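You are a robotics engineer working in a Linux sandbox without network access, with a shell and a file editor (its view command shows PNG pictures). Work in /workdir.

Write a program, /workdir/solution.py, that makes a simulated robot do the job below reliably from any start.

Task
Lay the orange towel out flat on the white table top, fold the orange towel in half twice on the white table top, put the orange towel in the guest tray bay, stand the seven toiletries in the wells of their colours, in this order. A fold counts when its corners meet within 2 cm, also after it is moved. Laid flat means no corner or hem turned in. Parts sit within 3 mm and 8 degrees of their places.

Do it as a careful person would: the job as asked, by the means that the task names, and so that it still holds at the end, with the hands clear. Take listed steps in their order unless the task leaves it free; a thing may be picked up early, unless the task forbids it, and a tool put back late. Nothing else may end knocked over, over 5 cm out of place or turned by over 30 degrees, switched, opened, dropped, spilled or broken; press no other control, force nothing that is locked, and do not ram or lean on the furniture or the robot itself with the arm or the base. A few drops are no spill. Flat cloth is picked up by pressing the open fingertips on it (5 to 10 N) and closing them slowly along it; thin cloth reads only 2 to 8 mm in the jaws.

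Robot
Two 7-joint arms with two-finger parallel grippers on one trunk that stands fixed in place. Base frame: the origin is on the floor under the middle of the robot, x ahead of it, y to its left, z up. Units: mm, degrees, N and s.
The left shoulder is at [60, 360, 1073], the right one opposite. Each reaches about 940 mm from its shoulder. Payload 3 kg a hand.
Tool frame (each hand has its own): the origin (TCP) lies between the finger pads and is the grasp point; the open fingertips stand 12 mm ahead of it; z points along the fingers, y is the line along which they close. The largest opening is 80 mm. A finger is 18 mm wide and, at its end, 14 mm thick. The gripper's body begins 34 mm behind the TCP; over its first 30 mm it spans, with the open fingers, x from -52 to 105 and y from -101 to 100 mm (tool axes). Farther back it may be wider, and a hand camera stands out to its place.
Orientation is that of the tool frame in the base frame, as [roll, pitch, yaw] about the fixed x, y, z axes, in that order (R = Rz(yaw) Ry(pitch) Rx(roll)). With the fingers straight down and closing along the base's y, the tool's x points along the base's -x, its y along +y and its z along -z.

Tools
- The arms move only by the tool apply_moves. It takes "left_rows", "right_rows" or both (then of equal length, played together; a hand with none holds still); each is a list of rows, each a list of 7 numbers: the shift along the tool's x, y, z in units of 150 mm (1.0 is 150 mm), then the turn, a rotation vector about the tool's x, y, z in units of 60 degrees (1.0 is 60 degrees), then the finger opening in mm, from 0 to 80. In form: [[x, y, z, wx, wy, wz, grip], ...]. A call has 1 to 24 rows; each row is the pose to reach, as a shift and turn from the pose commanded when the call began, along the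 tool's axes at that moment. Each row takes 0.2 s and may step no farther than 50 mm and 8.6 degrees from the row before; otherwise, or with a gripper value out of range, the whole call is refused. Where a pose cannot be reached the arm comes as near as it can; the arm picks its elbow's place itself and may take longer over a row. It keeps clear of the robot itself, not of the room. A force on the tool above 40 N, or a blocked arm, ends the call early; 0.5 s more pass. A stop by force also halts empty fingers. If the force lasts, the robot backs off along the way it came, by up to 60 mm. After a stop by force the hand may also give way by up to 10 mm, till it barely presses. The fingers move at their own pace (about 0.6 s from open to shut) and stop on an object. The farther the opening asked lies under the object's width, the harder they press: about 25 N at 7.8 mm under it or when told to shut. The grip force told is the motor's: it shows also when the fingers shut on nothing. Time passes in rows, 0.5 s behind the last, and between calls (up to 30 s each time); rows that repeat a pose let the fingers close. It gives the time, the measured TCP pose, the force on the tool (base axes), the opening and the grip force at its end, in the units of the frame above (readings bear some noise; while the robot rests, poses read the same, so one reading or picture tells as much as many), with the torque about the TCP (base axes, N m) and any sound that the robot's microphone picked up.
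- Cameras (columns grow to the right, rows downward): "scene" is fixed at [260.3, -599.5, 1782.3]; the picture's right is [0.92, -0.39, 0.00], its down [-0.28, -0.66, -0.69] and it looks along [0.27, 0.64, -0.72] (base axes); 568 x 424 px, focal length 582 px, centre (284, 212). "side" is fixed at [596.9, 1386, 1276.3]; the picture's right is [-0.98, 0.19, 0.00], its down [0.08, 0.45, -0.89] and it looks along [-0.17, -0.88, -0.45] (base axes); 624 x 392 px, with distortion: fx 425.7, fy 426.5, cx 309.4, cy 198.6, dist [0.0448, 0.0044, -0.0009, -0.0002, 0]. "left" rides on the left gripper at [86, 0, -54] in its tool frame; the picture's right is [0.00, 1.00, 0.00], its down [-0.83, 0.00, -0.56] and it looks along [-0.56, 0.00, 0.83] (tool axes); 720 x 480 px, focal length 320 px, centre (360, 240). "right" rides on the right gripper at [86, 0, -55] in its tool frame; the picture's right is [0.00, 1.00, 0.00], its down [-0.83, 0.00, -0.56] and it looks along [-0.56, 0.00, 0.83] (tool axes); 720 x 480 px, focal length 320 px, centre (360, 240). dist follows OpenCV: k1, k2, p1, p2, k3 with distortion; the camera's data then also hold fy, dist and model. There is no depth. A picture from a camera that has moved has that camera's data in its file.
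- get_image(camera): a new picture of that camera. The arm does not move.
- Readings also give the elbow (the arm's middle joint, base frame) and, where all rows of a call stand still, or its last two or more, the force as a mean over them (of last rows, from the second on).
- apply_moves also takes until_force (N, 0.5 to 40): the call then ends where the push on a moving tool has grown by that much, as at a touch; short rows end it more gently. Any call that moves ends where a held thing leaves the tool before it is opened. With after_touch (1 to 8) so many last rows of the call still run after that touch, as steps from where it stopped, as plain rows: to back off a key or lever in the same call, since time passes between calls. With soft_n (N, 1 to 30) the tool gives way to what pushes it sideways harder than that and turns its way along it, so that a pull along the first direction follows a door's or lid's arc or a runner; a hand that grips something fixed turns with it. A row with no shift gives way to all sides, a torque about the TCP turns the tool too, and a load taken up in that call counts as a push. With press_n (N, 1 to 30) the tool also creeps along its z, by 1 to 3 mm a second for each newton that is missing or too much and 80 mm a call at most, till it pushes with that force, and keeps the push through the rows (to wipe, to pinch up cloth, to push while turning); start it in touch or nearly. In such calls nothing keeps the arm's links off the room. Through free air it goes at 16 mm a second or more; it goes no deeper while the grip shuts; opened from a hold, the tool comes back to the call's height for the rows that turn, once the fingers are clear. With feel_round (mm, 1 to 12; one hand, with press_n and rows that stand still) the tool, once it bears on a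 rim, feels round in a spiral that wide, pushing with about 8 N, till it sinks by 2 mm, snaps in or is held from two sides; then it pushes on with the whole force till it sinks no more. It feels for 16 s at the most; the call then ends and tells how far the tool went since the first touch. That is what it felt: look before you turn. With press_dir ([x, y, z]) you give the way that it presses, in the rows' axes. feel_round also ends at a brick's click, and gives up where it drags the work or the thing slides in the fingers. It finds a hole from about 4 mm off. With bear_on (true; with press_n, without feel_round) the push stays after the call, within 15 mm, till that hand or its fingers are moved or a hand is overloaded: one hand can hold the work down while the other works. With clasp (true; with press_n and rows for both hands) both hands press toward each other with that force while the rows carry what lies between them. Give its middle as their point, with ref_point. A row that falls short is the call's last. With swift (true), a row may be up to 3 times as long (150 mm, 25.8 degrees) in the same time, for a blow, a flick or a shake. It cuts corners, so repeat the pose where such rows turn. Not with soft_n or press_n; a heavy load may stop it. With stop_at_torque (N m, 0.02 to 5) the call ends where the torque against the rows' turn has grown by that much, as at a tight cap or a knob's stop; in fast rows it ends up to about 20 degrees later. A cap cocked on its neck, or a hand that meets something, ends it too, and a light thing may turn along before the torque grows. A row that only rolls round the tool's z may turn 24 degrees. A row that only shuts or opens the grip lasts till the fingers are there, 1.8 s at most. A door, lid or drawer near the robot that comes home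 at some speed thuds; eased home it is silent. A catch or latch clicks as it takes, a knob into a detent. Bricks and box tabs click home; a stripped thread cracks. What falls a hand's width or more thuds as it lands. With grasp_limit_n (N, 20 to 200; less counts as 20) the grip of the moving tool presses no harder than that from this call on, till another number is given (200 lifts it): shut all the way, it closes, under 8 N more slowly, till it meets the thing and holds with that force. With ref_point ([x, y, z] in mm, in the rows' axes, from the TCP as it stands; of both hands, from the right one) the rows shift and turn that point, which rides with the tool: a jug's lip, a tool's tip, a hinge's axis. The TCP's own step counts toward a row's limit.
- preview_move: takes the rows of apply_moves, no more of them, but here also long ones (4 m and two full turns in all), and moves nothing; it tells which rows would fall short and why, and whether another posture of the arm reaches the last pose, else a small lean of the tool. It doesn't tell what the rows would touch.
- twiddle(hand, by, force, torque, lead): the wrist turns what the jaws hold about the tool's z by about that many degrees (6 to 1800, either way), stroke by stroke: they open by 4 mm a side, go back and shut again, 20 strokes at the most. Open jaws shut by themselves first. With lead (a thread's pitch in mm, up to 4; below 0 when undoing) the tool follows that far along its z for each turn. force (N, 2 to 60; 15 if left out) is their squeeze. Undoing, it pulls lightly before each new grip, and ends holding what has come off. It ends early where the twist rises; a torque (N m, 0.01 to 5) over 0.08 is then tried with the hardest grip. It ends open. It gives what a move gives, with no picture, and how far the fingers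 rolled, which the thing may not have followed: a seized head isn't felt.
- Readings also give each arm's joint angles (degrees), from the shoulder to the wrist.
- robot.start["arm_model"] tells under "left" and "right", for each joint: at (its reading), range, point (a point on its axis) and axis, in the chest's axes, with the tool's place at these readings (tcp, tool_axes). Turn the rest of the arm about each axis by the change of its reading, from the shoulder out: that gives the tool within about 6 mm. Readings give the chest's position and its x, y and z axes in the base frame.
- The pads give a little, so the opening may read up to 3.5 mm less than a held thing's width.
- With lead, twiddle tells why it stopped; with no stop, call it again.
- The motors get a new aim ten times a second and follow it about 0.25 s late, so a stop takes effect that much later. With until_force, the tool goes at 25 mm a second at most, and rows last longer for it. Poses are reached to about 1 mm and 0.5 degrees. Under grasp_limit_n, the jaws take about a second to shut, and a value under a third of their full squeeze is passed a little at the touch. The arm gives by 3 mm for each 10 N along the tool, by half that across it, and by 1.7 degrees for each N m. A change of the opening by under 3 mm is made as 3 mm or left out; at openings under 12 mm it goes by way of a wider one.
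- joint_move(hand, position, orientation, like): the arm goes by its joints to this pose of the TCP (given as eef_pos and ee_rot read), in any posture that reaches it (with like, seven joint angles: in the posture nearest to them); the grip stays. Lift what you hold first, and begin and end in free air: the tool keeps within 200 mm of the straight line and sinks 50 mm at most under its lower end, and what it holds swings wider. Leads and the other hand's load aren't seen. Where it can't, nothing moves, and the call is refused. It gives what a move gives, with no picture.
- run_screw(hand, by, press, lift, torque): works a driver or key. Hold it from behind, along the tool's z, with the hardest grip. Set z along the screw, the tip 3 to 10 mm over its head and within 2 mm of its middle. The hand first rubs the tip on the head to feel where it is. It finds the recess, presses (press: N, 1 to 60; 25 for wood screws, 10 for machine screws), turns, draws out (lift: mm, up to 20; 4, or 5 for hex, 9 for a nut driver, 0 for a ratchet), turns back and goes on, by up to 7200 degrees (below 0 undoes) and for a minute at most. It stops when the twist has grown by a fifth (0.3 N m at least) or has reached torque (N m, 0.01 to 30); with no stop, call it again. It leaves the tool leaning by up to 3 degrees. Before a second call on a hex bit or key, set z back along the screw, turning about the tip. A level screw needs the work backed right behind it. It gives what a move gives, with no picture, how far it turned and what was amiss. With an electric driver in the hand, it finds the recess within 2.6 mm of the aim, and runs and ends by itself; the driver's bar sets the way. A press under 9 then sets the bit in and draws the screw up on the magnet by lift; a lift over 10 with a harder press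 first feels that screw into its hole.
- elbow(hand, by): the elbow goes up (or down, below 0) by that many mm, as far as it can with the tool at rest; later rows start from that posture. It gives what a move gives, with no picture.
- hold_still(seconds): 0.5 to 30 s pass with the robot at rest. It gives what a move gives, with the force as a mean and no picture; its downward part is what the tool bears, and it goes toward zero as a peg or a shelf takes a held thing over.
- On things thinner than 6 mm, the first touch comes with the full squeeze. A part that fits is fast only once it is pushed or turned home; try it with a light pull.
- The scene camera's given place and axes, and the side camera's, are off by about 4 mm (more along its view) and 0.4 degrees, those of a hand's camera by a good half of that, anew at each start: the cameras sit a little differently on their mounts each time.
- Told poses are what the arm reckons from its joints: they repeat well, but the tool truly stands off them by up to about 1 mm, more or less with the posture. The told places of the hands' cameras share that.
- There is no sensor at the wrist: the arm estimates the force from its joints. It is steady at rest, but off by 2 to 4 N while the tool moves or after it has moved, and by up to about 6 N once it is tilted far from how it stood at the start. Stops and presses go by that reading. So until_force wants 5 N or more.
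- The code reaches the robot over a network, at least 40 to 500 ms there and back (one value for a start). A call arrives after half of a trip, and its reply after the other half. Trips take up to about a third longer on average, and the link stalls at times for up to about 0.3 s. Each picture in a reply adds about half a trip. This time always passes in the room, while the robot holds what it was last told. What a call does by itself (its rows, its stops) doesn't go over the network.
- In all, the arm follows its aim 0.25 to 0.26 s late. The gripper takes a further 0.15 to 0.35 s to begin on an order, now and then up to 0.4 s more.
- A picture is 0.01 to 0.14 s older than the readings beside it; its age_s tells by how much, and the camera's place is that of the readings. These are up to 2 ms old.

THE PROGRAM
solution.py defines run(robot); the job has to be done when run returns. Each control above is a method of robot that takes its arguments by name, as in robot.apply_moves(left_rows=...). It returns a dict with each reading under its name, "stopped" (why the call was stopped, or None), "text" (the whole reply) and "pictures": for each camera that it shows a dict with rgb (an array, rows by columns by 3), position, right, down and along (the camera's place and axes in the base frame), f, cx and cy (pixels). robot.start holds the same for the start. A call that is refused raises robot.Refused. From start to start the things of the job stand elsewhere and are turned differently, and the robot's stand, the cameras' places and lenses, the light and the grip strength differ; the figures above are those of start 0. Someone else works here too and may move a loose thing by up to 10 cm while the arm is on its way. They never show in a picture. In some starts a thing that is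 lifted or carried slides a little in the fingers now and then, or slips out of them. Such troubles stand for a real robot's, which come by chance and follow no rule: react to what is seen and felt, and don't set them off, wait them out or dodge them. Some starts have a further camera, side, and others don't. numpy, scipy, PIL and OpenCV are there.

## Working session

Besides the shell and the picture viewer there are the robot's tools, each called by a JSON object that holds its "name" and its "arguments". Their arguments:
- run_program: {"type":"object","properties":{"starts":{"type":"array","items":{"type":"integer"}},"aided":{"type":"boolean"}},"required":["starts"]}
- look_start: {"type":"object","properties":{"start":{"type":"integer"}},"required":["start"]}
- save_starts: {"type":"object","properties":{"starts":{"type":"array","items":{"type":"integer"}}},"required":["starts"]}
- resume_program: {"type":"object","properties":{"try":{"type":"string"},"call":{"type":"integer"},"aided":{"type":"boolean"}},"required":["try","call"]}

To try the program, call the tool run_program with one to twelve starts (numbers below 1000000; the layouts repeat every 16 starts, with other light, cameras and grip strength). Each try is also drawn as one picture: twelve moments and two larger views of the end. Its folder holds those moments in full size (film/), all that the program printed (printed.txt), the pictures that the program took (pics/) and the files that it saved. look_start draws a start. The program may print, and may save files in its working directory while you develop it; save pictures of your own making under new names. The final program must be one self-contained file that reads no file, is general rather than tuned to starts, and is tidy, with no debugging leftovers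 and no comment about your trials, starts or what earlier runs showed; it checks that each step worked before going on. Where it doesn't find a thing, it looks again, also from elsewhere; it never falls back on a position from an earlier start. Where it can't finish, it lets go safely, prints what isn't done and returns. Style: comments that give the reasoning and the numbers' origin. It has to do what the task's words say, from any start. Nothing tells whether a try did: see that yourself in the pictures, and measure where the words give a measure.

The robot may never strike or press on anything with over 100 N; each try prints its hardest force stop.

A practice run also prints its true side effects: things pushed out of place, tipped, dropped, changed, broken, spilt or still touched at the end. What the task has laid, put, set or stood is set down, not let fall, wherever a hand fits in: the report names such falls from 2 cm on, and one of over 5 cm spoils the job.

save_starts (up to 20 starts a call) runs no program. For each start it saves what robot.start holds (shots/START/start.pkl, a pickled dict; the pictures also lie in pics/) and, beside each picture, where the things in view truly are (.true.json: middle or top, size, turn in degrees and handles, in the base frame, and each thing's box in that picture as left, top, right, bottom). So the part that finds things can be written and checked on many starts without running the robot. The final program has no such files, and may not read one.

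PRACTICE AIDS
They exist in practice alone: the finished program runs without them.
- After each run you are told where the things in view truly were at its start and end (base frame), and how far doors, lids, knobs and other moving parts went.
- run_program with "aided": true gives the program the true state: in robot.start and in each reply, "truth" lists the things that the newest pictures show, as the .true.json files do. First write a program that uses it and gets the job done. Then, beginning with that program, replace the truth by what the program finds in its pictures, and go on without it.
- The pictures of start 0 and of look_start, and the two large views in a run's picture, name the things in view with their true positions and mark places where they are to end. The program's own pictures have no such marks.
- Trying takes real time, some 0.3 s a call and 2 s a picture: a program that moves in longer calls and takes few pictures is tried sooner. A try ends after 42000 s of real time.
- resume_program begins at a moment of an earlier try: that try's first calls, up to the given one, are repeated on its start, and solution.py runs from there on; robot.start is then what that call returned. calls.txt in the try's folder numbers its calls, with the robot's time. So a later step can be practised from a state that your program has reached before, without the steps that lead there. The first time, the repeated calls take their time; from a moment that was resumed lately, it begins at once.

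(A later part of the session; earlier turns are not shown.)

```bash
cd /workdir && wc -l p/*.py && cat p/f_towel.py
```

```text
   350 p/a_arms.py
   397 p/b_see.py
   196 p/c_room.py
    70 p/d_outline.py
   489 p/e_bottles.py
   567 p/f_towel.py
     8 p/t_bottles.py
    45 p/t_carry.py
    39 p/t_dev.py
    10 p/t_flat.py
    15 p/t_fold2.py
    21 p/t_full.py
    34 p/t_knock.py
     8 p/t_lying.py
    19 p/t_probe.py
    16 p/t_rel.py
    19 p/t_survey.py
    21 p/t_towel.py
  2324 total

# ---------------------------------------------------------------- laying out and folding the towel

LEAST_GAP = 2.3     # one layer reads about 4 between the fingers; under this they hold nothing
FOUR_LAYERS = 10.6  # four layers read 11 to 13, three read 8 to 10
INSET = 22.         # of a pinch from its corner, so that a whole finger's width is on the cloth with some to spare
HEM_SPAN = LENGTH - 2 * INSET - 3           # between two pinches on a long hem that is straight but not taut
HEM_TURNS = (0, -10, 15, 30, 45, 65, 90)    # of a pinch away from square to its hem, if the wrist needs that

# How an end of the folded towel is scooped up: `offset` from the side that has the towel's own corners, `bite` from
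# the end (deep enough for a layer that ends short), the stack's height under a fingertip, and how far both
# fingers are pushed down. The arm gives by 3 for 10 N, the most with which cloth is to be pressed.
Scoop = collections.namedtuple('Scoop', 'layers offset bite step push')
STRIP, PACKET = Scoop(2, 55, 42, 5.5, 3), Scoop(4, 53, 60, 12.5, 3.5)


def directions(corners):
    """Unit vectors along the towel, to the left, and across it, away from the robot."""
    along = unit(corners[2] + corners[3] - corners[0] - corners[1])
    return along, -normal(along)


class Folder:
    """Lays the towel out, folds it and puts it in the bay.

    The heap is opened step by step. Dragged by one corner, the towel becomes a kite, which shows the
    opposite corner or a long hem. Hung from its diagonal and laid down, it always has a long hem on
    top. Hung from a long hem and laid down, it is flat, or will be after a second pass.
    """

    def __init__(self, room, stocker):
        self.room, self.arms, self.stocker = room, room.arms, stocker
        self.centre = np.array([room.near + 210, room.tray.outline()[:, 1].max() + 310])     # where to look for it
        self.used = []          # places where a pinch failed, or where the fingers last let go

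    # ---- looking

    def look(self, hand='left', height=430, layers=1):
        """The outline of the whole towel from straight above; the slight pitch keeps the fingers out of the way."""
        room, outline = self.room, None
        for shift in ((0, 0), (0, 0), (0, 0), (0, -250), (150, 250), (0, -600)):
            spot = self.centre + (0 if outline else np.array(shift))
            hand = hand if spot[1] > -120 else 'right'
            with contextlib.suppress(Trouble):
                outline = Outline(self.arms.look(hand, spot, height, 8), room, TABLE + LAYER * layers)
                self.centre, height = outline.centre, min(height + 50, 520)
                if outline.whole and norm(outline.centre - spot) < 110:
                    break
        if outline is None:
            raise Trouble('the towel was not found')
        # A heap is up to 85 high, and its height goes with how little of the table it covers.
        room.cloth = raised(outline.points[::401], TABLE + np.clip(24 / (outline.area * layers), 20, 85))
        show(outline)
        return outline

    def find_corners(self, picture, expected, layers=1):
        """Where these corners are in a close picture; None if one of them is missing."""
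        outline = Outline(picture, self.room, TABLE + LAYER * layers)
        show(outline, expected)
        points = [corner.point for corner in outline.corners if abs(corner.angle - 90) < 30]
        found = np.array([min(points, key=lambda point: norm(point - place), default=place + 99) for place in expected])
        log('   corner', expected, found - expected)
        return found if np.linalg.norm(found - expected, axis=1).max() < 32 else None

    def confirm(self, picture, expected, layers=1):
        found = self.find_corners(picture, expected, layers)
        if found is None:
            raise Trouble('the towel is not where it was')
        return found

    def find_end(self, picture, end, inward, layers):
        """The two corners of an end of the folded towel, from a close picture.

        The layers seldom end exactly together, so a line is fitted to the outermost of them. On the side with
        the towel's own corners, an upper one may stick out; the bottom layer's hem shows just behind it.
        """
        outline = Outline(picture, self.room, TABLE + LAYER * layers)
        frame = np.array([unit(end[1] - end[0]), inward])
        u, v = np.linalg.solve(frame.T, (outline.contour - end.mean(0)).T)
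        hem = (np.abs(u) < 50) & (np.abs(v) < 35)
        if hem.sum() > 90:
            line = np.polyfit(u[hem], v[hem], 1)
            flanks = u[np.abs(v - line[1] - 42) < 20]
            if abs(np.ptp(flanks) - WIDTH / 2) < 25:
                sides = flanks.min(), np.percentile(flanks[flanks > flanks.max() - 20], 20)
                found = end.mean(0) + [[u, np.polyval(line, u)] for u in sides] @ frame
                show(outline, found)
                log('   end', found.round().tolist(), (found - end).round().tolist())
                return found
        raise Trouble('the towel is not where it was')

    @staticmethod
    def rectangle(outline, width, length, slack, skew):
        """The outline's corners, anticlockwise from the near right one, if it is a rectangle of this size.

        A turned-in corner would be blunt or double, and a turned-in hem would make the sides short.
        """
        points = np.array([corner.point for corner in outline.corners
                           if abs(corner.angle - 90) < skew and corner.bend < skew / 4])
        if len(points) != 4:
            return None
        points = np.roll(points, -np.argmin(points.sum(1)), axis=0)
        sides = np.linalg.norm(np.roll(points, -1, axis=0) - points, axis=1)
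        log('   sides', sides, 'area', outline.area)
        spare = outline.area * WIDTH * LENGTH - width * length
        return points if np.abs(sides - [width, length] * 2).max() < slack and abs(spare) < slack * length else None

    # ---- the place of work

    def clear_site(self):
        """Chooses where to lay the towel out: within both arms' reach, and with the fewest bottles to move aside."""
        room = self.room

        def in_the_way(site):
            return [name for name, (foot, _) in room.loose.items() if room.crowds(foot[:2], site)]

        def cost(site):
            far_right = stretch('right', pitched([*site + [WIDTH - 12, INSET], TABLE + 15], 90, 0, 0))
            near_left = stretch('left', pitched([*site + [12, LENGTH - INSET], TABLE + 15], -90, 0, 0))
            return (max(far_right - 695, 0) + 8 * max(262 - near_left, 0) + 30 * len(in_the_way(site))
                    + norm(site - [room.near + 65, room.left - 85 - LENGTH]) / 20)

        room.site = min(grid(room.near + np.arange(35, 200, 10), np.arange(
            room.tray.outline()[:, 1].max() + 35, room.left - 35 - LENGTH, 10), 0)[..., :2].reshape(-1, 2), key=cost)
        log('site', room.site, in_the_way(room.site))
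        for _ in range(6):
            if not in_the_way(room.site):
                return
            try:
                if self.stocker.shift(in_the_way(room.site)):
                    continue
            except Trouble as trouble:
                log('TROUBLE', trouble)
                self.stocker.recover()
            room.scan()

    # ---- pinching

    def pinch_pose(self, hand, corner, hem, inward, turns=(0,)):
        """(cost, pose) for a pinch across the hem that runs from a corner, or turned by one of `turns`.

        One finger lands on the cloth and the other just outside it, where it pushes the hem up. This is
        surer than a pinch on the cloth alone, over which the fingers may slide.
        """
        room, best, opening = self.room, (np.inf, None), 50
        across = normal(hem) * np.sign(normal(hem) @ inward)
        point, obstacles = corner + INSET * hem + (opening / 2 - 13) * across, room.obstacles(cloth=False)
        if point[0] < room.near + 18 or point[1] > room.left - 18:
            return best
        for turn, pitch in itertools.product(turns, (0, -10, 8, -20, -30, -40)):
            cost = abs(wrap(2 * turn)) / 16 + abs(turn) / 60 + abs(pitch) / 8
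            yaw = wrap(bearing(hem) + turn * np.sign(normal(hem) @ inward), middle_yaw(hand, point))
            if cost >= best[0] or abs(yaw - middle_yaw(hand, point)) > 145:
                continue
            pose = pitched([*point, room.floor(point) + .5 + LAYER], yaw, pitch, opening)
            pose[:3] -= TIP * axes(pose)[:, 2] - FINGER_WIDTH / 2 * abs(np.sin(np.radians(pitch))) * UP
            if all(in_reach(hand, lifted(pose, by)) for by in (0, 25)):
                space = room.clearance(pose, obstacles)
                if space > 5:
                    best = min(best, (cost + max(20 - space, 0) / 4, pose), key=CHEAPEST)
        return best

    def corner_pinch(self, hand, corner, turns):
        options = (self.pinch_pose(hand, corner.point, hem, corner.inward, turns) for hem in corner.sides)
        return min(options, key=CHEAPEST)

    def hover(self, poses):
        """Brings the hands over these poses, at travel height."""
        arms, ways = self.arms, {}
        for hand, pose in poses.items():
            if len(poses) == 1:
                arms.make_room(hand, pose)
            arms.unwind(hand)
            over = lifted(pose, TRAVEL - pose[2])
            over[4:6] = over[4:6] if in_reach(hand, over) else least_lean(hand, over)
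            ways[hand] = arms.withdrawn(hand) + [over, over]
        arms.move(ways)
        for hand in poses:
            arms.sync(hand)

    def pinch(self, poses):
        """Presses the fingertips on the cloth and closes them slowly along it, one hand after the other."""
        arms = self.arms
        self.used += [pose[:2] for pose in poses.values()]
        arms.move({hand: [lifted(pose, by) for by in (70, 35, 20, 14)] for hand, pose in poses.items()})
        for hand, pose in poses.items():
            closing = [dict(grip=grip) for grip in (*np.linspace(pose[6], 13, 5)[1:], 0, 0)]
            # The way ends 1 over the bare table, on which pressed fingers would judder.
            if arms.go(hand, lifted(pose, -2.5), step=4, until_force=6) or arms.measured(hand)[2] > pose[2] - 1.4:
                arms.go(hand, {}, {}, {}, press_n=7)
                arms.go(hand, *closing, press_n=7)
            else:       # astride a narrow tip
                arms.go(hand, *closing)
            if arms.gap(hand) < LEAST_GAP:
                raise Trouble('the fingers missed the towel')

    def check_hold(self, *hands, layers=1):
        if any(self.arms.gap(hand) < LEAST_GAP * layers for hand in hands):
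            raise Trouble('the towel slipped from the fingers')

    def let_go(self, *hands, opening=25):
        """Opens a little, so that the fingers don't push the cloth about, and draws them out upward."""
        poses = {hand: self.arms.pose[hand] for hand in hands}
        self.used = [pose[:2] for pose in poses.values()]
        self.arms.move({hand: [lifted(pose, by, opening) for by in (0, 25, 85)] for hand, pose in poses.items()})

    def worn(self, point):
        return any(norm(point - place) < 60 for place in self.used)

    def recover(self):
        """Lets the towel down onto the table if it is still held."""
        arms, used = self.arms, self.used
        holding = [hand for hand in HANDS if arms.pose[hand][6] < 10]
        if holding:
            with contextlib.suppress(Trouble):
                arms.move({hand: [dict(xy=np.minimum(arms.pose[hand][:2], [np.inf, self.room.left - 70]),
                                       z=min(arms.pose[hand][2], TABLE + 45))] for hand in holding}, 30)
            self.let_go(*holding)
            self.used += used

    # ---- laying out

    def lay(self, span, way):
        """Hangs the towel between both hands and lays it down, away from the robot (way 1) or toward it (-1).

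        The free edge touches down at the site's side, and the hands then sink as fast as they advance.
        """
        site = self.room.site
        start, middle = site[0] + WIDTH * (way < 0), min(site[1] + LENGTH / 2, self.room.left - span / 2 - 65)

        def sweep(marks, step):
            self.arms.move({hand: [dict(xy=(start + way * x, middle + SIDE[hand] * span / 2), z=TABLE + z,
                                        yaw=-90 * SIDE[hand]) for x, z in marks] for hand in HANDS}, step)

        # Some 280 of the towel's width hang under the pinches; the first sweep lifts that clear of the table.
        self.arms.move({hand: [dict(z=TABLE + 60)] for hand in HANDS})
        sweep([(120, 190), (-10, 320), (-40, 305)], 45)
        sweep([(-35, 282), (10, 255), (245, 50), (270, 35)], 30)
        self.let_go(*HANDS)
        self.centre = site + [WIDTH / 2, LENGTH / 2]

    def spread(self, outline):
        """Lays the towel out from a long hem, if one can be seen and taken at both ends."""
        best = np.inf, None, None
        for left, right in itertools.permutations(outline.corners, 2):
            length, along = norm(left.point - right.point), unit(left.point - right.point)
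            if not 425 < length < 515 or along[1] < .3:
                continue
            edge, inward, poses = outline.edge(right.point, left.point), left.inward + right.inward, {}
            cost = 40 * (1 - edge) + abs(length - LENGTH) / 8
            for hand, corner in zip(HANDS, (left, right)):
                effort, poses[hand] = self.pinch_pose(hand, corner.point, -SIDE[hand] * along, inward, HEM_TURNS)
                cost += effort + corner.bend + abs(corner.angle - 90) / 10 + 5 * self.worn(corner.point)
            log('   pair', left.point, right.point, 'edge', edge, 'cost', cost)
            if edge > .8 and cost < best[0]:
                best = cost, poses, np.sign(normal(along) @ inward)     # laid the way it lay, the hem falls flat
        _, poses, way = best
        if poses:
            self.hover(poses)
            self.pinch(poses)
            self.lay(min(HEM_SPAN, norm((poses['left'] - poses['right'])[:2]) + 25), way)
        return bool(poses)

    def drag_out(self, outline):
        """Lifts the towel by the corner that stands out most, and drags it along the table into a kite."""
        arms, room = self.arms, self.room
        options = [(np.inf, None)]
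        for corner in outline.corners:
            effort, pose = self.corner_pinch('left', corner, (0, 20, 45, 180))
            cost = 4 * effort + 2 * corner.bend + 40 * self.worn(corner.point) - norm(corner.point - outline.centre)
            options.append((cost, pose))
< truncated lines 292-335 >
...does folds: takes the top layer alone, lets the rest fall away from it, and lays it all on the site."""
        arms, site = self.arms, self.room.site
        hand = 'left' if outline.centre[1] > site[1] + 60 else 'right'
        depth = ndimage.distance_transform_edt(outline.mask)[outline.mask]
        spots = outline.points[depth > min(42, depth.max() - 5)][::97]
        # A folded towel has its own corners at its far side, toward the site's right edge.
        for spot in sorted(spots, key=lambda spot: .3 * abs(spot[1] - site[1]) - spot[0] + 100 * self.worn(spot)):
            pose = min((self.pinch_pose(hand, spot - INSET * hem - 12 * normal(hem), hem, normal(hem), (0, 180))
                        for hem in np.eye(2)), key=CHEAPEST)[1]
            if pose is not None:
                break
        else:
            raise Trouble('the towel cannot be reached')
        self.hover({hand: pose})
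        self.pinch({hand: pose})
        start, self.centre = site + [70, 60], site + [140, 170]
        arms.go(hand, dict(z=TABLE + 250), dict(xy=(start[0], pose[1]), z=TABLE + 600, yaw=0), *[dict(xy=start)] * 4)
        self.check_hold(hand)
        arms.go(hand, dict(xy=site + [210, 280], z=TABLE + 50))
        self.let_go(hand)

    def lay_flat(self, folded):
        """Looks and improves till the towel is flat; returns its corners. Passes that gain nothing mean a fold."""
        widest, vain = (1, 2) if folded else (0, 0)       # the most it has covered, and the passes since
        for attempt in range(14):
            try:
                outline = self.look()
                corners = self.rectangle(outline, WIDTH, LENGTH, 12, 13 + attempt / 2)
                if corners is not None and self.near_pinches(corners):
                    log('FLAT', SPY[0].truth.get('orange towel', {}).get('lies_open'))
                    return corners
                widest, vain = (outline.area, 0) if outline.area > widest + .03 else (widest, vain + 1)
                if vain > 2 and outline.area < .7:
                    self.shake_out(outline)
                    widest = 0
                elif not self.spread(outline):
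                    self.open_kite(self.drag_out(outline))
            except Trouble as trouble:
                log('TROUBLE', trouble)
                self.recover()
        raise Trouble('the towel could not be laid flat')

    # ---- folding

    def near_pinches(self, corners):
        """The poses in which the hands take the flat towel's near corners, if it lies well for folding."""
        along, across = directions(corners)
        poses = {hand: self.pinch_pose(hand, corner, -SIDE[hand] * along, across)[1]
                 for hand, corner in zip(HANDS, corners[[3, 0]])}
        if abs(along[0]) < .2 and all(pose is not None for pose in poses.values()):
            return poses
        return None

    def fold_lengthwise(self, corners):
        """Both hands take the near corners over to the far ones. Returns the strip's corners."""
        arms, poses = self.arms, self.near_pinches(corners)
        along, across = directions(corners)
        self.hover(poses)
        for hand, corner in zip(HANDS, corners[[3, 0]]):
            poses[hand][:2] += self.confirm(arms.picture(hand), [corner])[0] - corner
        self.pinch(poses)
        log('   pinched', norm((poses['left'] - poses['right'])[:2]))
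        goals = corners[[2, 1]] - 19 * across       # the pinches draw the towel toward them by this much
        # A taut hem springs back when it is let go, and a slack one comes down in a bow. The cloth between the
        # pinches is longer than their distance where the hem lay wavy, but shorter than on a straight hem.
        span = (norm((poses['left'] - poses['right'])[:2]) + HEM_SPAN) / 2 - 4

        def sweep(marks, step):
            # This layer will have the shorter way round the second fold, by about 10; setting it 5 to the right
            # shares that between its two ends.
            line = unit(goals[0] - goals[1])
            ends = {hand: goals.mean(0) + (span / 2 * SIDE[hand] - 5) * line for hand in HANDS}
            arms.move({hand: [dict(xy=ends[hand] + short * normal(line), z=TABLE + z, yaw=poses[hand][3])
                              for short, z in marks] for hand in HANDS}, step)
            self.check_hold(*HANDS)

        # The arc stays within the half width, so that the lying half is not pulled along.
        sweep([(270, 45), (200, 110), (140, 130), (140, 130)], 30)
        goals = np.array([self.confirm(arms.picture(hand), [goal])[0] for hand, goal in zip(HANDS, goals)])
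        # Measured: the left corner falls forward by 34 when it is let go and the right one by 28, but one that is
        # held by its very edge, so that it reads under 3.7, by up to 15 less. Carrying will draw them back by 2.
        goals += np.outer(np.array([0, 5]) + [14 * max(3.7 - arms.gap(hand), 0) for hand in HANDS], across)
        sweep([(90, 95), (42, 50), (32, 38)], 25)
        self.let_go(*HANDS)
        self.centre = goals.mean(0) - WIDTH / 4 * across
        return self.folded(self.look(height=380, layers=4), WIDTH / 2, LENGTH)

    @staticmethod
    def folded(outline, width, length):
        """The corners of the box round the folded towel, anticlockwise from the near right one."""
        points = cv2.boxPoints(cv2.minAreaRect(outline.contour.astype(np.float32))).astype(float)
        points = points[np.argsort(wrap(bearing((points - points.mean(0)).T)))]
        sides = np.linalg.norm(points[1:3] - points[:2], axis=1)
        fill = outline.area * WIDTH * LENGTH / sides.prod()
        log('   sides', sides, 'fill', fill)
        # A fold's bulge adds a few millimetres; corners that are 20 apart add that much to the box.
        if np.abs(sides - [width + 8, length + 4]).max() > 22 or fill < .85:
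            raise Trouble('a fold went wrong')
        return points

    @staticmethod
    def astride(tip, inward, yaw, opening, step):
        """The pose that has one fingertip at `tip`, on the cloth, and the other one beside it and lower by `step`."""
        lean = np.degrees(np.arcsin(step / (max(opening, 36) + FINGER_THICKNESS)))
        c, s = heading(lean)
        return np.array([*(tip[:2] - (TIP * s + opening / 2 * c) * inward), tip[2] + TIP * c - opening / 2 * s, yaw,
                         *(lean * inward), opening])

    def scoop(self, hand, end, inward, how):
        """Takes all the layers at an end of the folded towel.

        The inner finger holds the cloth down and stays where it is, so that the layers are not rubbed apart.
        The outer one slides along the table and pushes the hems up.
        """
        arms, opening, narrow = self.arms, how.bite + 16, 5 * how.layers

        def pose(opening):
            tip = end[1] + how.offset * unit(end[0] - end[1]) + how.bite * inward
            yaw = wrap(2 * bearing(normal(inward))) / 2
            return self.astride(raised(tip, TABLE + how.step - how.push), inward, yaw, opening, how.step)

        self.hover({hand: pose(opening)})
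        end = self.find_end(arms.picture(hand), end, inward, how.layers + 1)
        arms.go(hand, *[lifted(pose(opening), by + how.push) for by in (73, 38, 18, 10, 6, 4)])     # ever more slowly
        for _ in range(3):      # the finger may catch on the table; the hand then backs off a little and can go on
            with contextlib.suppress(Trouble):
                gap = min(arms.gap(hand), opening)
                arms.go(hand, *[lifted(pose(gap), by) for by in np.linspace(how.push + 2, 0, 4)],
                        *map(pose, np.arange(gap - 4, narrow, -4)))
                break
        arms.go(hand, *[lifted(pose(narrow), 0, 0)] * 3)
        self.check_hold(hand, layers=how.layers)

    def set_down(self, hand, tip, inward, opening, step):
        """The reverse of scooping: one finger stays on the cloth while the other one lets the hems down."""
        arms, yaw = self.arms, self.arms.pose[hand][3]
        arms.go(hand, lifted(self.astride(tip, inward, yaw, arms.gap(hand), step), 0, 0), step=20)
        grips = np.linspace(arms.gap(hand) + 8, opening, 6)
        arms.go(hand, *[self.astride(tip, inward, yaw, grip, step) for grip in grips])
        self.let_go(hand, opening=opening)

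    def fold_across(self, corners):
        """The left hand takes the strip's left end over to its right end. Returns the packet's corners."""
        arms, (along, across) = self.arms, directions(corners)
        self.scoop('left', corners[[3, 2]], -along, STRIP)
        start = arms.pose['left'][:2]
        arms.go('left', dict(xy=start - 15 * along, z=TABLE + 50), dict(xy=start - 105 * along, z=TABLE + 145), step=30)
        end = self.find_end(arms.look('right', corners[:2].mean(0), 250), corners[:2], along, 3)
        arms.go('right', dict(xy=end[0] - 320 * along, z=TABLE + 250))
        # The towel's own corners are all on the far side, so that is where the ends have to meet.
        # The hems come down 2 to 3 short of where the finger puts them, both ways.
        goal = end[1] - (STRIP.offset - 3) * across + (STRIP.bite - 2) * along
        arc = (185, 175), (75, 115), (8, 50)        # within half the length, so that the lying half stays put
        arms.go('left', *[dict(xy=goal + short * along, z=TABLE + z) for short, z in arc], step=30)
        self.check_hold('left', layers=2)
        self.set_down('left', raised(goal, TABLE + 22), along, STRIP.bite + 16, 3)      # just over four loose layers
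        self.centre = end.mean(0) + LENGTH / 4 * along
        return self.folded(self.look('right', 300, 6), WIDTH / 2, LENGTH / 2)

    # ---- the bay

    def carry(self, corners):
        """Takes the packet by its open end, which keeps its corners together, and lays it in the bay."""
        arms, room, inward = self.arms, self.room, directions(corners)[0]
        room.find_tray()
        self.scoop('right', corners[:2], inward, PACKET)
        here = arms.pose['right'][:2]
        # The packet is 240 long, some 200 of which hang under the fingers.
        arms.go('right', dict(xy=here + 10 * inward, z=TABLE + 60, lean=15 * inward),
                dict(xy=here + 50 * inward, z=TABLE + 140, lean=10 * inward),
                dict(xy=here + 90 * inward, z=TABLE + 260), step=30)
        out = heading(room.tray.angle) * np.sign(heading(room.tray.angle)[0])
        self.centre = room.tray.point(Tray.BAY)

        def over_bay(beyond, left):
            return self.centre + beyond * out + left * normal(out)

        # The way leads along the table's near side, where no bottles stand.
        entry = over_bay(-100, -6)
        arms.go('right', dict(xy=(entry[0], here[1]), z=TABLE + 270, yaw=bearing(out) + 90), dict(xy=entry), step=30)
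        # The fold touches down just inside the bay's near end; the hand then sinks about as fast as it advances.
        # Held off its middle, the packet hangs some 30 to the left, so the hand makes up for that on its way down.
        descent = (-140, -6, 225), (-100, -6, 185), (18, 18, 95), (40, 23, 75)
        arms.go('right', *[dict(xy=over_bay(x, y), z=TABLE + z) for x, y, z in descent], step=20)
        whole = arms.gap('right') > FOUR_LAYERS
        # The corners hang some 25 under the fingers; touching down before the hems have unrolled would curl them.
        self.set_down('right', raised(over_bay(54, 23), Tray.FLOOR + 56), -out, PACKET.bite + 8, 0)
        if not whole:
            raise Trouble('a layer slipped from the fingers')
        self.check_packet()

    def check_packet(self):
        """The packet has to lie inside the bay, with its corners together."""
        outline = self.look('right', 300, 7)
        box = self.folded(outline, LENGTH / 2, WIDTH / 2)
        left, out = directions(box)
        if np.max(np.abs(self.room.tray.local(outline.contour) - Tray.BAY) - Tray.BAY_HALF) > 8:
            raise Trouble('the towel lies on the rim of the bay')
        # The crease's bulge adds 4 to the open end; a corner 20 out of line, or tucked under, changes it by over 10.
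        width = np.ptp(outline.contour[(box[2] - outline.contour) @ out < 30] @ left)
        # Corners that have come apart leave a notch in the outline, as far from the box's corner as they are apart.
        angles = outline.angles(5)
        notches = outline.contour[(angles > 212) & (angles == ndimage.maximum_filter1d(angles, 9, mode='wrap'))]
        notches = np.linalg.norm(notches - box[2], axis=1)
        # From above, the top layer may hide those that end short. From the side, their corners show as stairs.
        side_view = self.arms.look('right', box[2] + 145 * left, 175, 42, bearing(-left))
        stairs = Outline(side_view, self.room, Tray.FLOOR + LAYER).contour
        stairs = stairs[np.argsort(np.linalg.norm(stairs - box[2], axis=1))[:110]]
        lowest, longest = (stairs[np.argmax(stairs @ way)] for way in (left + .3 * out, out + .3 * left))
        apart = norm(longest + 10 * left - lowest)      # lying higher, the longest layer seems 10 farther off
        log('   over rim', (np.abs(self.room.tray.local(outline.contour) - Tray.BAY) - Tray.BAY_HALF).max(0), 'width', width, 'apart', apart, 'notch', max([0] + [n for n in notches if n < 45]))
        if abs(width - WIDTH / 2 - 4) > 10 or apart > 17 or np.any((notches > 17) & (notches < 45)):
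            raise Trouble('the corners have come apart')

    def run(self):
        """A fold can't be mended, so after any mishap the towel is laid out anew."""
        for attempt in range(5):
            try:
                self.look()
                self.clear_site()
                self.carry(self.fold_across(self.fold_lengthwise(self.lay_flat(folded=attempt > 0))))
                self.room.site, self.room.bay_top = None, Tray.FLOOR + 6 * LAYER
                return
            except Trouble as trouble:
                print(f'Starting the towel over, since {trouble}.')
                log('TROUBLE', trouble)
                self.recover()
        raise Trouble('the towel is not lying folded in the bay')


# ---------------------------------------------------------------- the job

def run(robot):
    room = Room(Arms(robot))
    stocker = Stocker(room)
    try:
        room.survey()
        # The toiletries don't depend on the towel, so they are seen to even if it had to be given up.
        for worker in (Folder(room, stocker), stocker):
            try:
                worker.run()
            except Trouble as trouble:
                print(f'Not done: {trouble}.')
                with contextlib.suppress(Trouble):
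                    worker.recover()
    except Trouble as trouble:
        print(f'Nothing is done: {trouble}.')
    if stocker.bottle:      # parking opens the hand, high over the table
        with contextlib.suppress(Trouble):
            stocker.set_down(here=True)
    for hand in HANDS:
        with contextlib.suppress(Trouble):
            room.arms.park(hand)
```

```bash
cd /workdir && sed -n 286,345p p/f_towel.py
```

```text
        return Outline(arms.look('right', foot + 190 * along, 420, 8), room)

    def open_kite(self, kite):
        """The right hand takes the far end of a long hem or of the diagonal, and both lay the towel down again."""
        head, options = self.arms.pose['left'][:2], [(np.inf, None)]
        show(kite)
        for corner in kite.corners:
            length, along = norm(head - corner.point), unit(head - corner.point)
            if length < 410:        # from the pinch, a long hem ends 455 away and the diagonal 530
                continue
            is_hem = (length < 485 and max(side @ along for side in corner.sides) > .95
                      and kite.edge(corner.point, head) > .8)
            if is_hem:
                cost, pose = self.pinch_pose('right', corner.point, along, corner.inward, HEM_TURNS)
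                span, way = HEM_SPAN, np.sign(normal(along) @ corner.inward)
            else:
                cost, pose = self.corner_pinch('right', corner, (0, 20, 45))
                cost, span, way = cost + 6 + max(520 - length, 0) / 8, 490, -1
            cost += corner.bend + abs(corner.angle - 90) / 5
            log('   kite', corner.point, length, is_hem, cost)
            options.append((cost, pose, min(span, length + 5), way))
        _, pose, *how = min(options, key=CHEAPEST)
        if pose is None:
            raise Trouble('the kite shows no second corner')
        self.hover({'right': pose})
        self.pinch({'right': pose})
        self.lay(*how)

    def shake_out(self, outline):
        """Undoes folds: takes the top layer alone, lets the rest fall away from it, and lays it all on the site."""
        arms, site = self.arms, self.room.site
        hand = 'left' if outline.centre[1] > site[1] + 60 else 'right'
        depth = ndimage.distance_transform_edt(outline.mask)[outline.mask]
        spots = outline.points[depth > min(42, depth.max() - 5)][::97]
        # A folded towel has its own corners at its far side, toward the site's right edge.
        for spot in sorted(spots, key=lambda spot: .3 * abs(spot[1] - site[1]) - spot[0] + 100 * self.worn(spot)):
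            pose = min((self.pinch_pose(hand, spot - INSET * hem - 12 * normal(hem), hem, normal(hem), (0, 180))
                        for hem in np.eye(2)), key=CHEAPEST)[1]
            if pose is not None:
                break
        else:
            raise Trouble('the towel cannot be reached')
        self.hover({hand: pose})
        self.pinch({hand: pose})
        start, self.centre = site + [70, 60], site + [140, 170]
        arms.go(hand, dict(z=TABLE + 250), dict(xy=(start[0], pose[1]), z=TABLE + 600, yaw=0), *[dict(xy=start)] * 4)
        self.check_hold(hand)
        arms.go(hand, dict(xy=site + [210, 280], z=TABLE + 50))
        self.let_go(hand)

    def lay_flat(self, folded):
        """Looks and improves till the towel is flat; returns its corners. Passes that gain nothing mean a fold."""
        widest, vain = (1, 2) if folded else (0, 0)       # the most it has covered, and the passes since
        for attempt in range(14):
            try:
                outline = self.look()
                corners = self.rectangle(outline, WIDTH, LENGTH, 12, 13 + attempt / 2)
                if corners is not None and self.near_pinches(corners):
                    log('FLAT', SPY[0].truth.get('orange towel', {}).get('lies_open'))
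                    return corners
```

```bash
cd /workdir && cat p/a_arms.py
```

```text
"""Lay out and fold the orange towel, put it in the tray's bay, stand the toiletries in their wells.

Lengths are in mm and angles in degrees, in the robot's base frame. Everything is found with the two
hand cameras, and is looked at again just before it is touched, since loose things may be moved.

The robot's sizes and limits come from its description, those of towel, tray and bottles from pictures
of them. A "cost" only ranks the options for a step, so its weights are rough preferences.
"""
import collections
import contextlib
import itertools
import operator

import cv2
import numpy as np
from scipy import ndimage, optimize, sparse, spatial
from scipy.spatial.transform import Rotation

HANDS = ('left', 'right')
SIDE = {'left': 1, 'right': -1}
OTHER = {'left': 'right', 'right': 'left'}
SHOULDER = {'left': np.array([60., 360, 1073]), 'right': np.array([60., -360, 1073])}
CAMERA = np.array([85.5, 0, -54])   # a hand camera's place in the tool frame
CAMERA_TILT = 34.2                  # angle between its view and the fingers
TIP, FINGER_WIDTH, FINGER_THICKNESS = 12., 18., 14.     # the fingertips stand TIP ahead of the TCP
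TABLE = 740.                        # height of the table top, where the fingertips touch it
TRAVEL = TABLE + 150                # the tallest bottle, standing on the tray's rim, is 112 high
WIDTH, LENGTH, LAYER = 295., 477., 3.   # the flat towel's size, as measured in pictures, and its thickness
MOST_ROWS = 24                      # in one call
CHEAPEST = operator.itemgetter(0)       # of options that begin with their cost


class Trouble(Exception):
    """A step went wrong; the caller looks again and retries, or gives up."""


# ---------------------------------------------------------------- geometry

def norm(v):
    return float(np.linalg.norm(v))


def unit(v):
    return np.array(v, float) / max(norm(v), 1e-9)


def bearing(v):
    return np.degrees(np.arctan2(v[1], v[0]))


def heading(angle):
    return np.array([np.cos(np.radians(angle)), np.sin(np.radians(angle))])


def normal(v):
    """v turned left by a right angle."""
    return np.array([-v[1], v[0]])


def wrap(angle, middle=0.):
    return (angle - middle + 180) % 360 - 180 + middle


# A pose is [x, y, z, yaw, lean_x, lean_y, grip]. At yaw 0 the fingers close along the base's y and the
# camera is on the robot's side. The lean tells where the fingers point, in degrees from straight down.
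# Yaw is kept unwrapped, so that interpolating it never winds the wrist through its end stop.

def axes(pose):
    lean = Rotation.from_rotvec([pose[5], -pose[4], 0], degrees=True)
    return (lean * Rotation.from_euler('z', pose[3], degrees=True)).as_matrix() @ np.diag([-1., 1, -1])


def lifted(pose, by, grip=None):
    pose = pose + by * np.eye(7)[2]
    pose[6] = pose[6] if grip is None else grip
    return pose


def pitched(point, yaw, pitch, grip):
    """A pose that leans about the jaws' closing line; the camera sinks with a pitch above 0."""
    return np.array([*point, yaw, *(pitch * heading(yaw)), grip])


def middle_yaw(hand, xy):
    """The yaw at which the last joint (range -209 to 119) is in the middle of its travel."""
    return bearing(np.asarray(xy[:2]) - SHOULDER[hand][:2]) - 45 * SIDE[hand]


def easy_yaw(hand, xy, yaw, limit=140):
    """This yaw, or the one opposite (the jaws are symmetric) if the wrist would be near its stop."""
    middle = middle_yaw(hand, xy)
    return wrap(yaw if abs(wrap(yaw - middle)) < limit else yaw + 180, middle)


def stretch(hand, pose):
    """Distance from shoulder to wrist, which lies 207 behind the TCP and 88 off the tool's axis."""
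    z = axes(pose)[:, 2]
    w = pose[:3] - SHOULDER[hand] - 207 * z
    return norm(w - 88 * unit(w - (w @ z) * z))


def in_reach(hand, pose):
    """Upper arm and forearm span 719 when straight and 241 when the elbow is as shut as the robot lets it go.

    The robot also keeps the wrist some 220 away from the other shoulder.
    """
    return 243 < stretch(hand, pose) < 708 and norm(pose[:3] - 207 * axes(pose)[:, 2] - SHOULDER[OTHER[hand]]) > 240


def least_lean(hand, point):
    """The smallest lean toward or away from the shoulder with which the hand reaches a point."""
    out = unit(point[:2] - SHOULDER[hand][:2])
    for angle in sorted(range(-40, 61, 2), key=abs):
        if 246 < stretch(hand, np.array([*point[:3], 0, *(angle * out), 0])) < 705:     # 3 inside the reach
            break
    return angle * out


# The hand behind its fingers as (x, y, z) ranges in the tool frame: body, the box on its back, camera, wrist.
# They fill the span that the robot's description gives for the gripper.
HAND_BOXES = [((-32, 32), (-102, 102), (-105, -34)), ((-53, -30), (-40, 40), (-100, -34)),
              ((30, 120), (-24, 24), (-100, -40)), ((-55, 55), (-55, 55), (-270, -100))]
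WALL_FITTINGS = 75.     # how far the rail and the hand towel on it stand out from the wall behind the table


def box_corners(box):
    return np.array(list(itertools.product(*box)), float)


def finger_boxes(opening):
    """Tip and shank of both fingers, given like HAND_BOXES."""
    half = opening / 2
    return [((-width, width), sorted((side * (half + inner), side * (half + outer))), along)
            for side in (-1, 1) for width, inner, outer, along in ((10, 0, 15, (-10, 12)), (12, 4, 27, (-34, -6)))]


def hand_corners(pose):
    """The corners of each of the hand's boxes, fingers last."""
    return np.array([box_corners(box) for box in HAND_BOXES + finger_boxes(pose[6])]) @ axes(pose).T + pose[:3]


# ---------------------------------------------------------------- arms

class Arms:
    """Moves the hands through absolute poses and keeps track of what was commanded."""

    def __init__(self, robot):
        self.robot = robot
        self.reply = robot.hold_still(seconds=.5)
        self.pose = {hand: self.measured(hand) for hand in HANDS}
        for hand in HANDS:
            self.pose[hand][6] = 0 if self.reply[hand + '_gripper_force'] > 10 else min(80, round(self.gap(hand)))
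        self.wall = 880.        # its x; till it has been seen, the hands stay well inside their reach
        self.mount = {}         # each hand camera's mounting error, found in its first picture

    @property
    def free_x(self):
        """Up to here an upright hand can turn freely: the camera swings 120 wide, and 35 is left to spare."""
        return self.wall - WALL_FITTINGS - 155

    def wall_room(self, corners):
        """How far the hand's corners are from the wall and from its rail, which is higher than 280."""
        return np.min(self.wall - corners[..., 0] - np.where(corners[..., 2] > TABLE + 280, WALL_FITTINGS, 8))

    def guarded(self, hand, pose):
        """The pose, moved off the wall, and outward if the elbow would have to shut too far for it."""
        pose = pose.copy()
        pose[0] += min(self.wall_room(hand_corners(pose)), 0)
        while stretch(hand, pose) < 243:
            pose[:2] += 2 * unit(pose[:2] - SHOULDER[hand][:2])
        return pose

    def gap(self, hand):
        return self.reply[hand + '_finger_gap']

    def measured(self, hand):
        """The hand's pose as last read, without the grip."""
        turn = Rotation.from_euler('xyz', self.reply[hand + '_ee_rot'], degrees=True).as_matrix()
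        point, z = np.array(self.reply[hand + '_eef_pos']), turn[:, 2]
        lean = unit(z[:2]) * np.degrees(np.arctan2(norm(z[:2]), -z[2]))
        x = Rotation.from_rotvec([-lean[1], lean[0], 0], degrees=True).apply(turn[:, 0])
        return np.array([*point, wrap(bearing(-x), middle_yaw(hand, point)), *lean, 0.])

    def sync(self, hand):
        """Rows are relative, so half a degree of error adds up to millimetres over a long way; this ends that."""
        self.pose[hand][:6] = self.measured(hand)[:6]

    @staticmethod
    def changed(hand, pose, xy=None, z=None, yaw=None, lean=None, grip=None):
        """A copy of the pose with some parts replaced; a moved hand leans as little as it can."""
        pose = pose.copy()
        for where, value in ((slice(0, 2), xy), (2, z), (3, yaw), (slice(4, 6), lean), (6, grip)):
            if value is not None:
                pose[where] = value
        if lean is None and (xy is not None or z is not None):
            pose[4:6] = least_lean(hand, pose)
        return pose

    def plan(self, ways, step):
        """Cuts the hands' ways into rows of at most `step` mm and 7.8 degrees (the limit is 8.6)."""
        rows, last = [], {hand: self.pose[hand] for hand in ways}
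        for marks in zip(*ways.values()):
            goal = {hand: self.changed(hand, last[hand], **mark) if isinstance(mark, dict) else np.array(mark, float)
                    for hand, mark in zip(ways, marks)}
            moves = [goal[hand] - last[hand] for hand in ways]
            count = int(np.ceil(max(max(1, norm(d[:3]) / step, norm(d[3:6]) / 7.8) for d in moves) - 1e-6))
            rows += [{hand: last[hand] + d * (i + 1) / count for hand, d in zip(ways, moves)} for i in range(count)]
            last = goal
        return rows

    def relative(self, hand, pose):
        """A pose as a row of apply_moves: in the tool's axes, and in units of 150 mm and 60 degrees."""
        back = axes(self.pose[hand]).T
        turn = Rotation.from_matrix(back @ axes(pose)).as_rotvec(degrees=True)
        shift = back @ (pose - self.pose[hand])[:3]
        return [float(v) for v in (*(shift / 150), *(turn / 60), np.clip(pose[6], 0, 80))]

    def move(self, ways, step=45., least_gap=None, **options):
        """Takes each hand along its way, a list of poses or of changes to the pose before.

        Returns why the robot stopped early, or None. A stop that was not asked for raises Trouble.
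        With least_gap, the way ends as soon as the fingers are found to have closed past that.
        """
        rows = self.plan(ways, step)
        rows = self.plan({hand: [self.guarded(hand, row[hand]) for row in rows] for hand in ways}, step + 2)
        while rows:
            batch, rows = rows[:MOST_ROWS], rows[MOST_ROWS:]
            try:
                self.reply = self.robot.apply_moves(
                    **{hand + '_rows': [self.relative(hand, row[hand]) for row in batch] for hand in ways}, **options)
            except self.robot.Refused as refusal:
                raise Trouble(f'a move was refused: {refusal}') from refusal
            stopped = self.reply['stopped']
            for hand in ways:
                self.pose[hand] = batch[-1][hand].copy()
                if stopped or 'press_n' in options:
                    self.sync(hand)
            if least_gap and any(self.gap(hand) < least_gap for hand in ways):
                return 'slipped'
            if not stopped:
                if any(norm((self.measured(hand) - self.pose[hand])[:3]) > 20 for hand in ways):
                    log([l for l in self.reply['text'].split('\n') if 'short' in l])
                    for hand in ways:
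                        self.raise_elbow(hand)
                    raise Trouble('the arm fell short of its aim')
                continue
            if 'left the' not in stopped:
                if options.keys() & {'until_force', 'feel_round'}:
                    return stopped
                raise Trouble(f'the arm was stopped: {stopped}')
            # Cloth settling in the jaws is also told as a loss, so finish the way and judge afterwards.
            done = np.argmin([sum(norm((row[h] - self.pose[h])[:6]) + .1 * abs(row[h][6] - self.gap(h)) for h in ways)
                              for row in batch])
            rest = batch[min(done + 1, len(batch) - 1):] + rows
            for hand in ways:
                self.pose[hand][6] = batch[done][hand][6]
            rows = self.plan({hand: [row[hand] for row in rest] for hand in ways}, step)
        return None

    def can_follow(self, hand, *way):
        """Asks the robot whether the arm gets along this way from its present posture."""
        rows = self.plan({hand: list(way)}, 150)
        some = np.unique(np.linspace(0, len(rows) - 1, MOST_ROWS).round().astype(int))
        try:
            reply = self.robot.preview_move(**{hand + '_rows': [self.relative(hand, rows[i][hand]) for i in some]})
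        except self.robot.Refused:
            return False
        log('PREVIEW', reply['text'])
        return 'short by' not in reply['text']

    def go(self, hand, *way, **options):
        return self.move({hand: list(way)}, **options)

    def withdrawn(self, hand):
        """The way up to travel height and back from the wall, without turning."""
        up = self.pose[hand].copy()
        up[2] = max(up[2], TRAVEL)
        back = up.copy()
        back[0] = min(back[0], self.free_x)
        if not in_reach(hand, back):
            back[4:6] = least_lean(hand, back)
        return [up, back]

    def park(self, *hands):
        """Out to the hand's own side, where it hinders neither the other arm nor its view."""
        spots = {hand: np.array([340., 680 * SIDE[hand]]) for hand in hands}
        ways = {hand: self.withdrawn(hand) + [dict(xy=spot, z=TABLE + 280, yaw=0, grip=80)]
                for hand, spot in spots.items() if norm(self.pose[hand][:2] - spot) > 10}
        for hand in ways:
            self.unwind(hand)
            ways[hand][:2] = self.withdrawn(hand)
        if ways:
            self.move(ways)

    def raise_elbow(self, hand):
        with contextlib.suppress(self.robot.Refused):
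            self.reply = self.robot.elbow(hand=hand, by=200)
        self.sync(hand)

    def unwind(self, hand, always=False):
        """Elbow and forearm drift sideways over many moves, toward their stops; this sets them upright again."""
        joints = self.reply[hand + '_joint angles']
        if abs(joints[2]) < 55 and abs(joints[4]) < 85 and not always:
            return
        with contextlib.suppress(Trouble):
            self.go(hand, *self.withdrawn(hand))
            self.go(hand, lifted(self.pose[hand], max(TABLE + 230 - self.pose[hand][2], 0)))
        out = np.clip(bearing(self.pose[hand][:2] - SHOULDER[hand][:2]), -45, 45)
        spot = SHOULDER[hand][:2] + 430 * heading(out)      # mid reach; the joint angles are those of a raised elbow
        try:
            self.reply = self.robot.joint_move(
                hand=hand, position=[*spot.tolist(), TABLE + 260], orientation=[180, 0, 180],
                like=[float(out), -10, 0, 140, 0, 50, float(out)])
        except self.robot.Refused:
            self.raise_elbow(hand)
        self.sync(hand)

    def make_room(self, hand, xy):
        """Parks the other hand if it is empty and near the place where this one is going."""
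        other = OTHER[hand]
        if self.pose[other][6] > 10 and SIDE[other] * (self.pose[other][1] - xy[1]) < 450:
            self.park(other)

    @staticmethod
    def viewpoint(xy, height, pitch=0., yaw=0.):
        """The pose that puts the camera over xy, looking `pitch` away from straight down toward `yaw`."""
        pose = pitched(np.zeros(3), yaw, pitch - CAMERA_TILT, 80)
        pose[:3] = np.array([*xy, TABLE + height]) - axes(pose) @ CAMERA
        return pose

    def picture(self, hand):
        """A new picture; the first one with wide open fingers also tells how the camera is mounted."""
        shot = self.robot.get_image(camera=hand)['pictures'][hand]
        if hand not in self.mount and self.gap(hand) > 79:
            self.mount[hand] = Picture(shot).mount()
        return Picture(shot, self.gap(hand), self.mount.get(hand, np.zeros(4)))

    def look(self, hand, xy, height, pitch=0., yaw=0.):
        """A picture from over xy, or from as near to that as the arm gets, aimed at the same spot."""
        aim = xy + height * np.tan(np.radians(pitch)) * heading(yaw)
        for back in range(0, 400, 15):
            eye = xy + back * unit(SHOULDER[hand][:2] - xy)
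            pose = self.viewpoint(eye, height, np.degrees(np.arctan((aim - eye) @ heading(yaw) / height)), yaw)
            if stretch(hand, pose) < 690 and pose[0] < self.free_x + 30 and self.wall_room(hand_corners(pose)) > 5:
                break
        self.unwind(hand)
        self.make_room(hand, xy)
        self.go(hand, *self.withdrawn(hand), pose, pose)    # the repeated row lets the arm settle
        self.sync(hand)
        return self.picture(hand)
```

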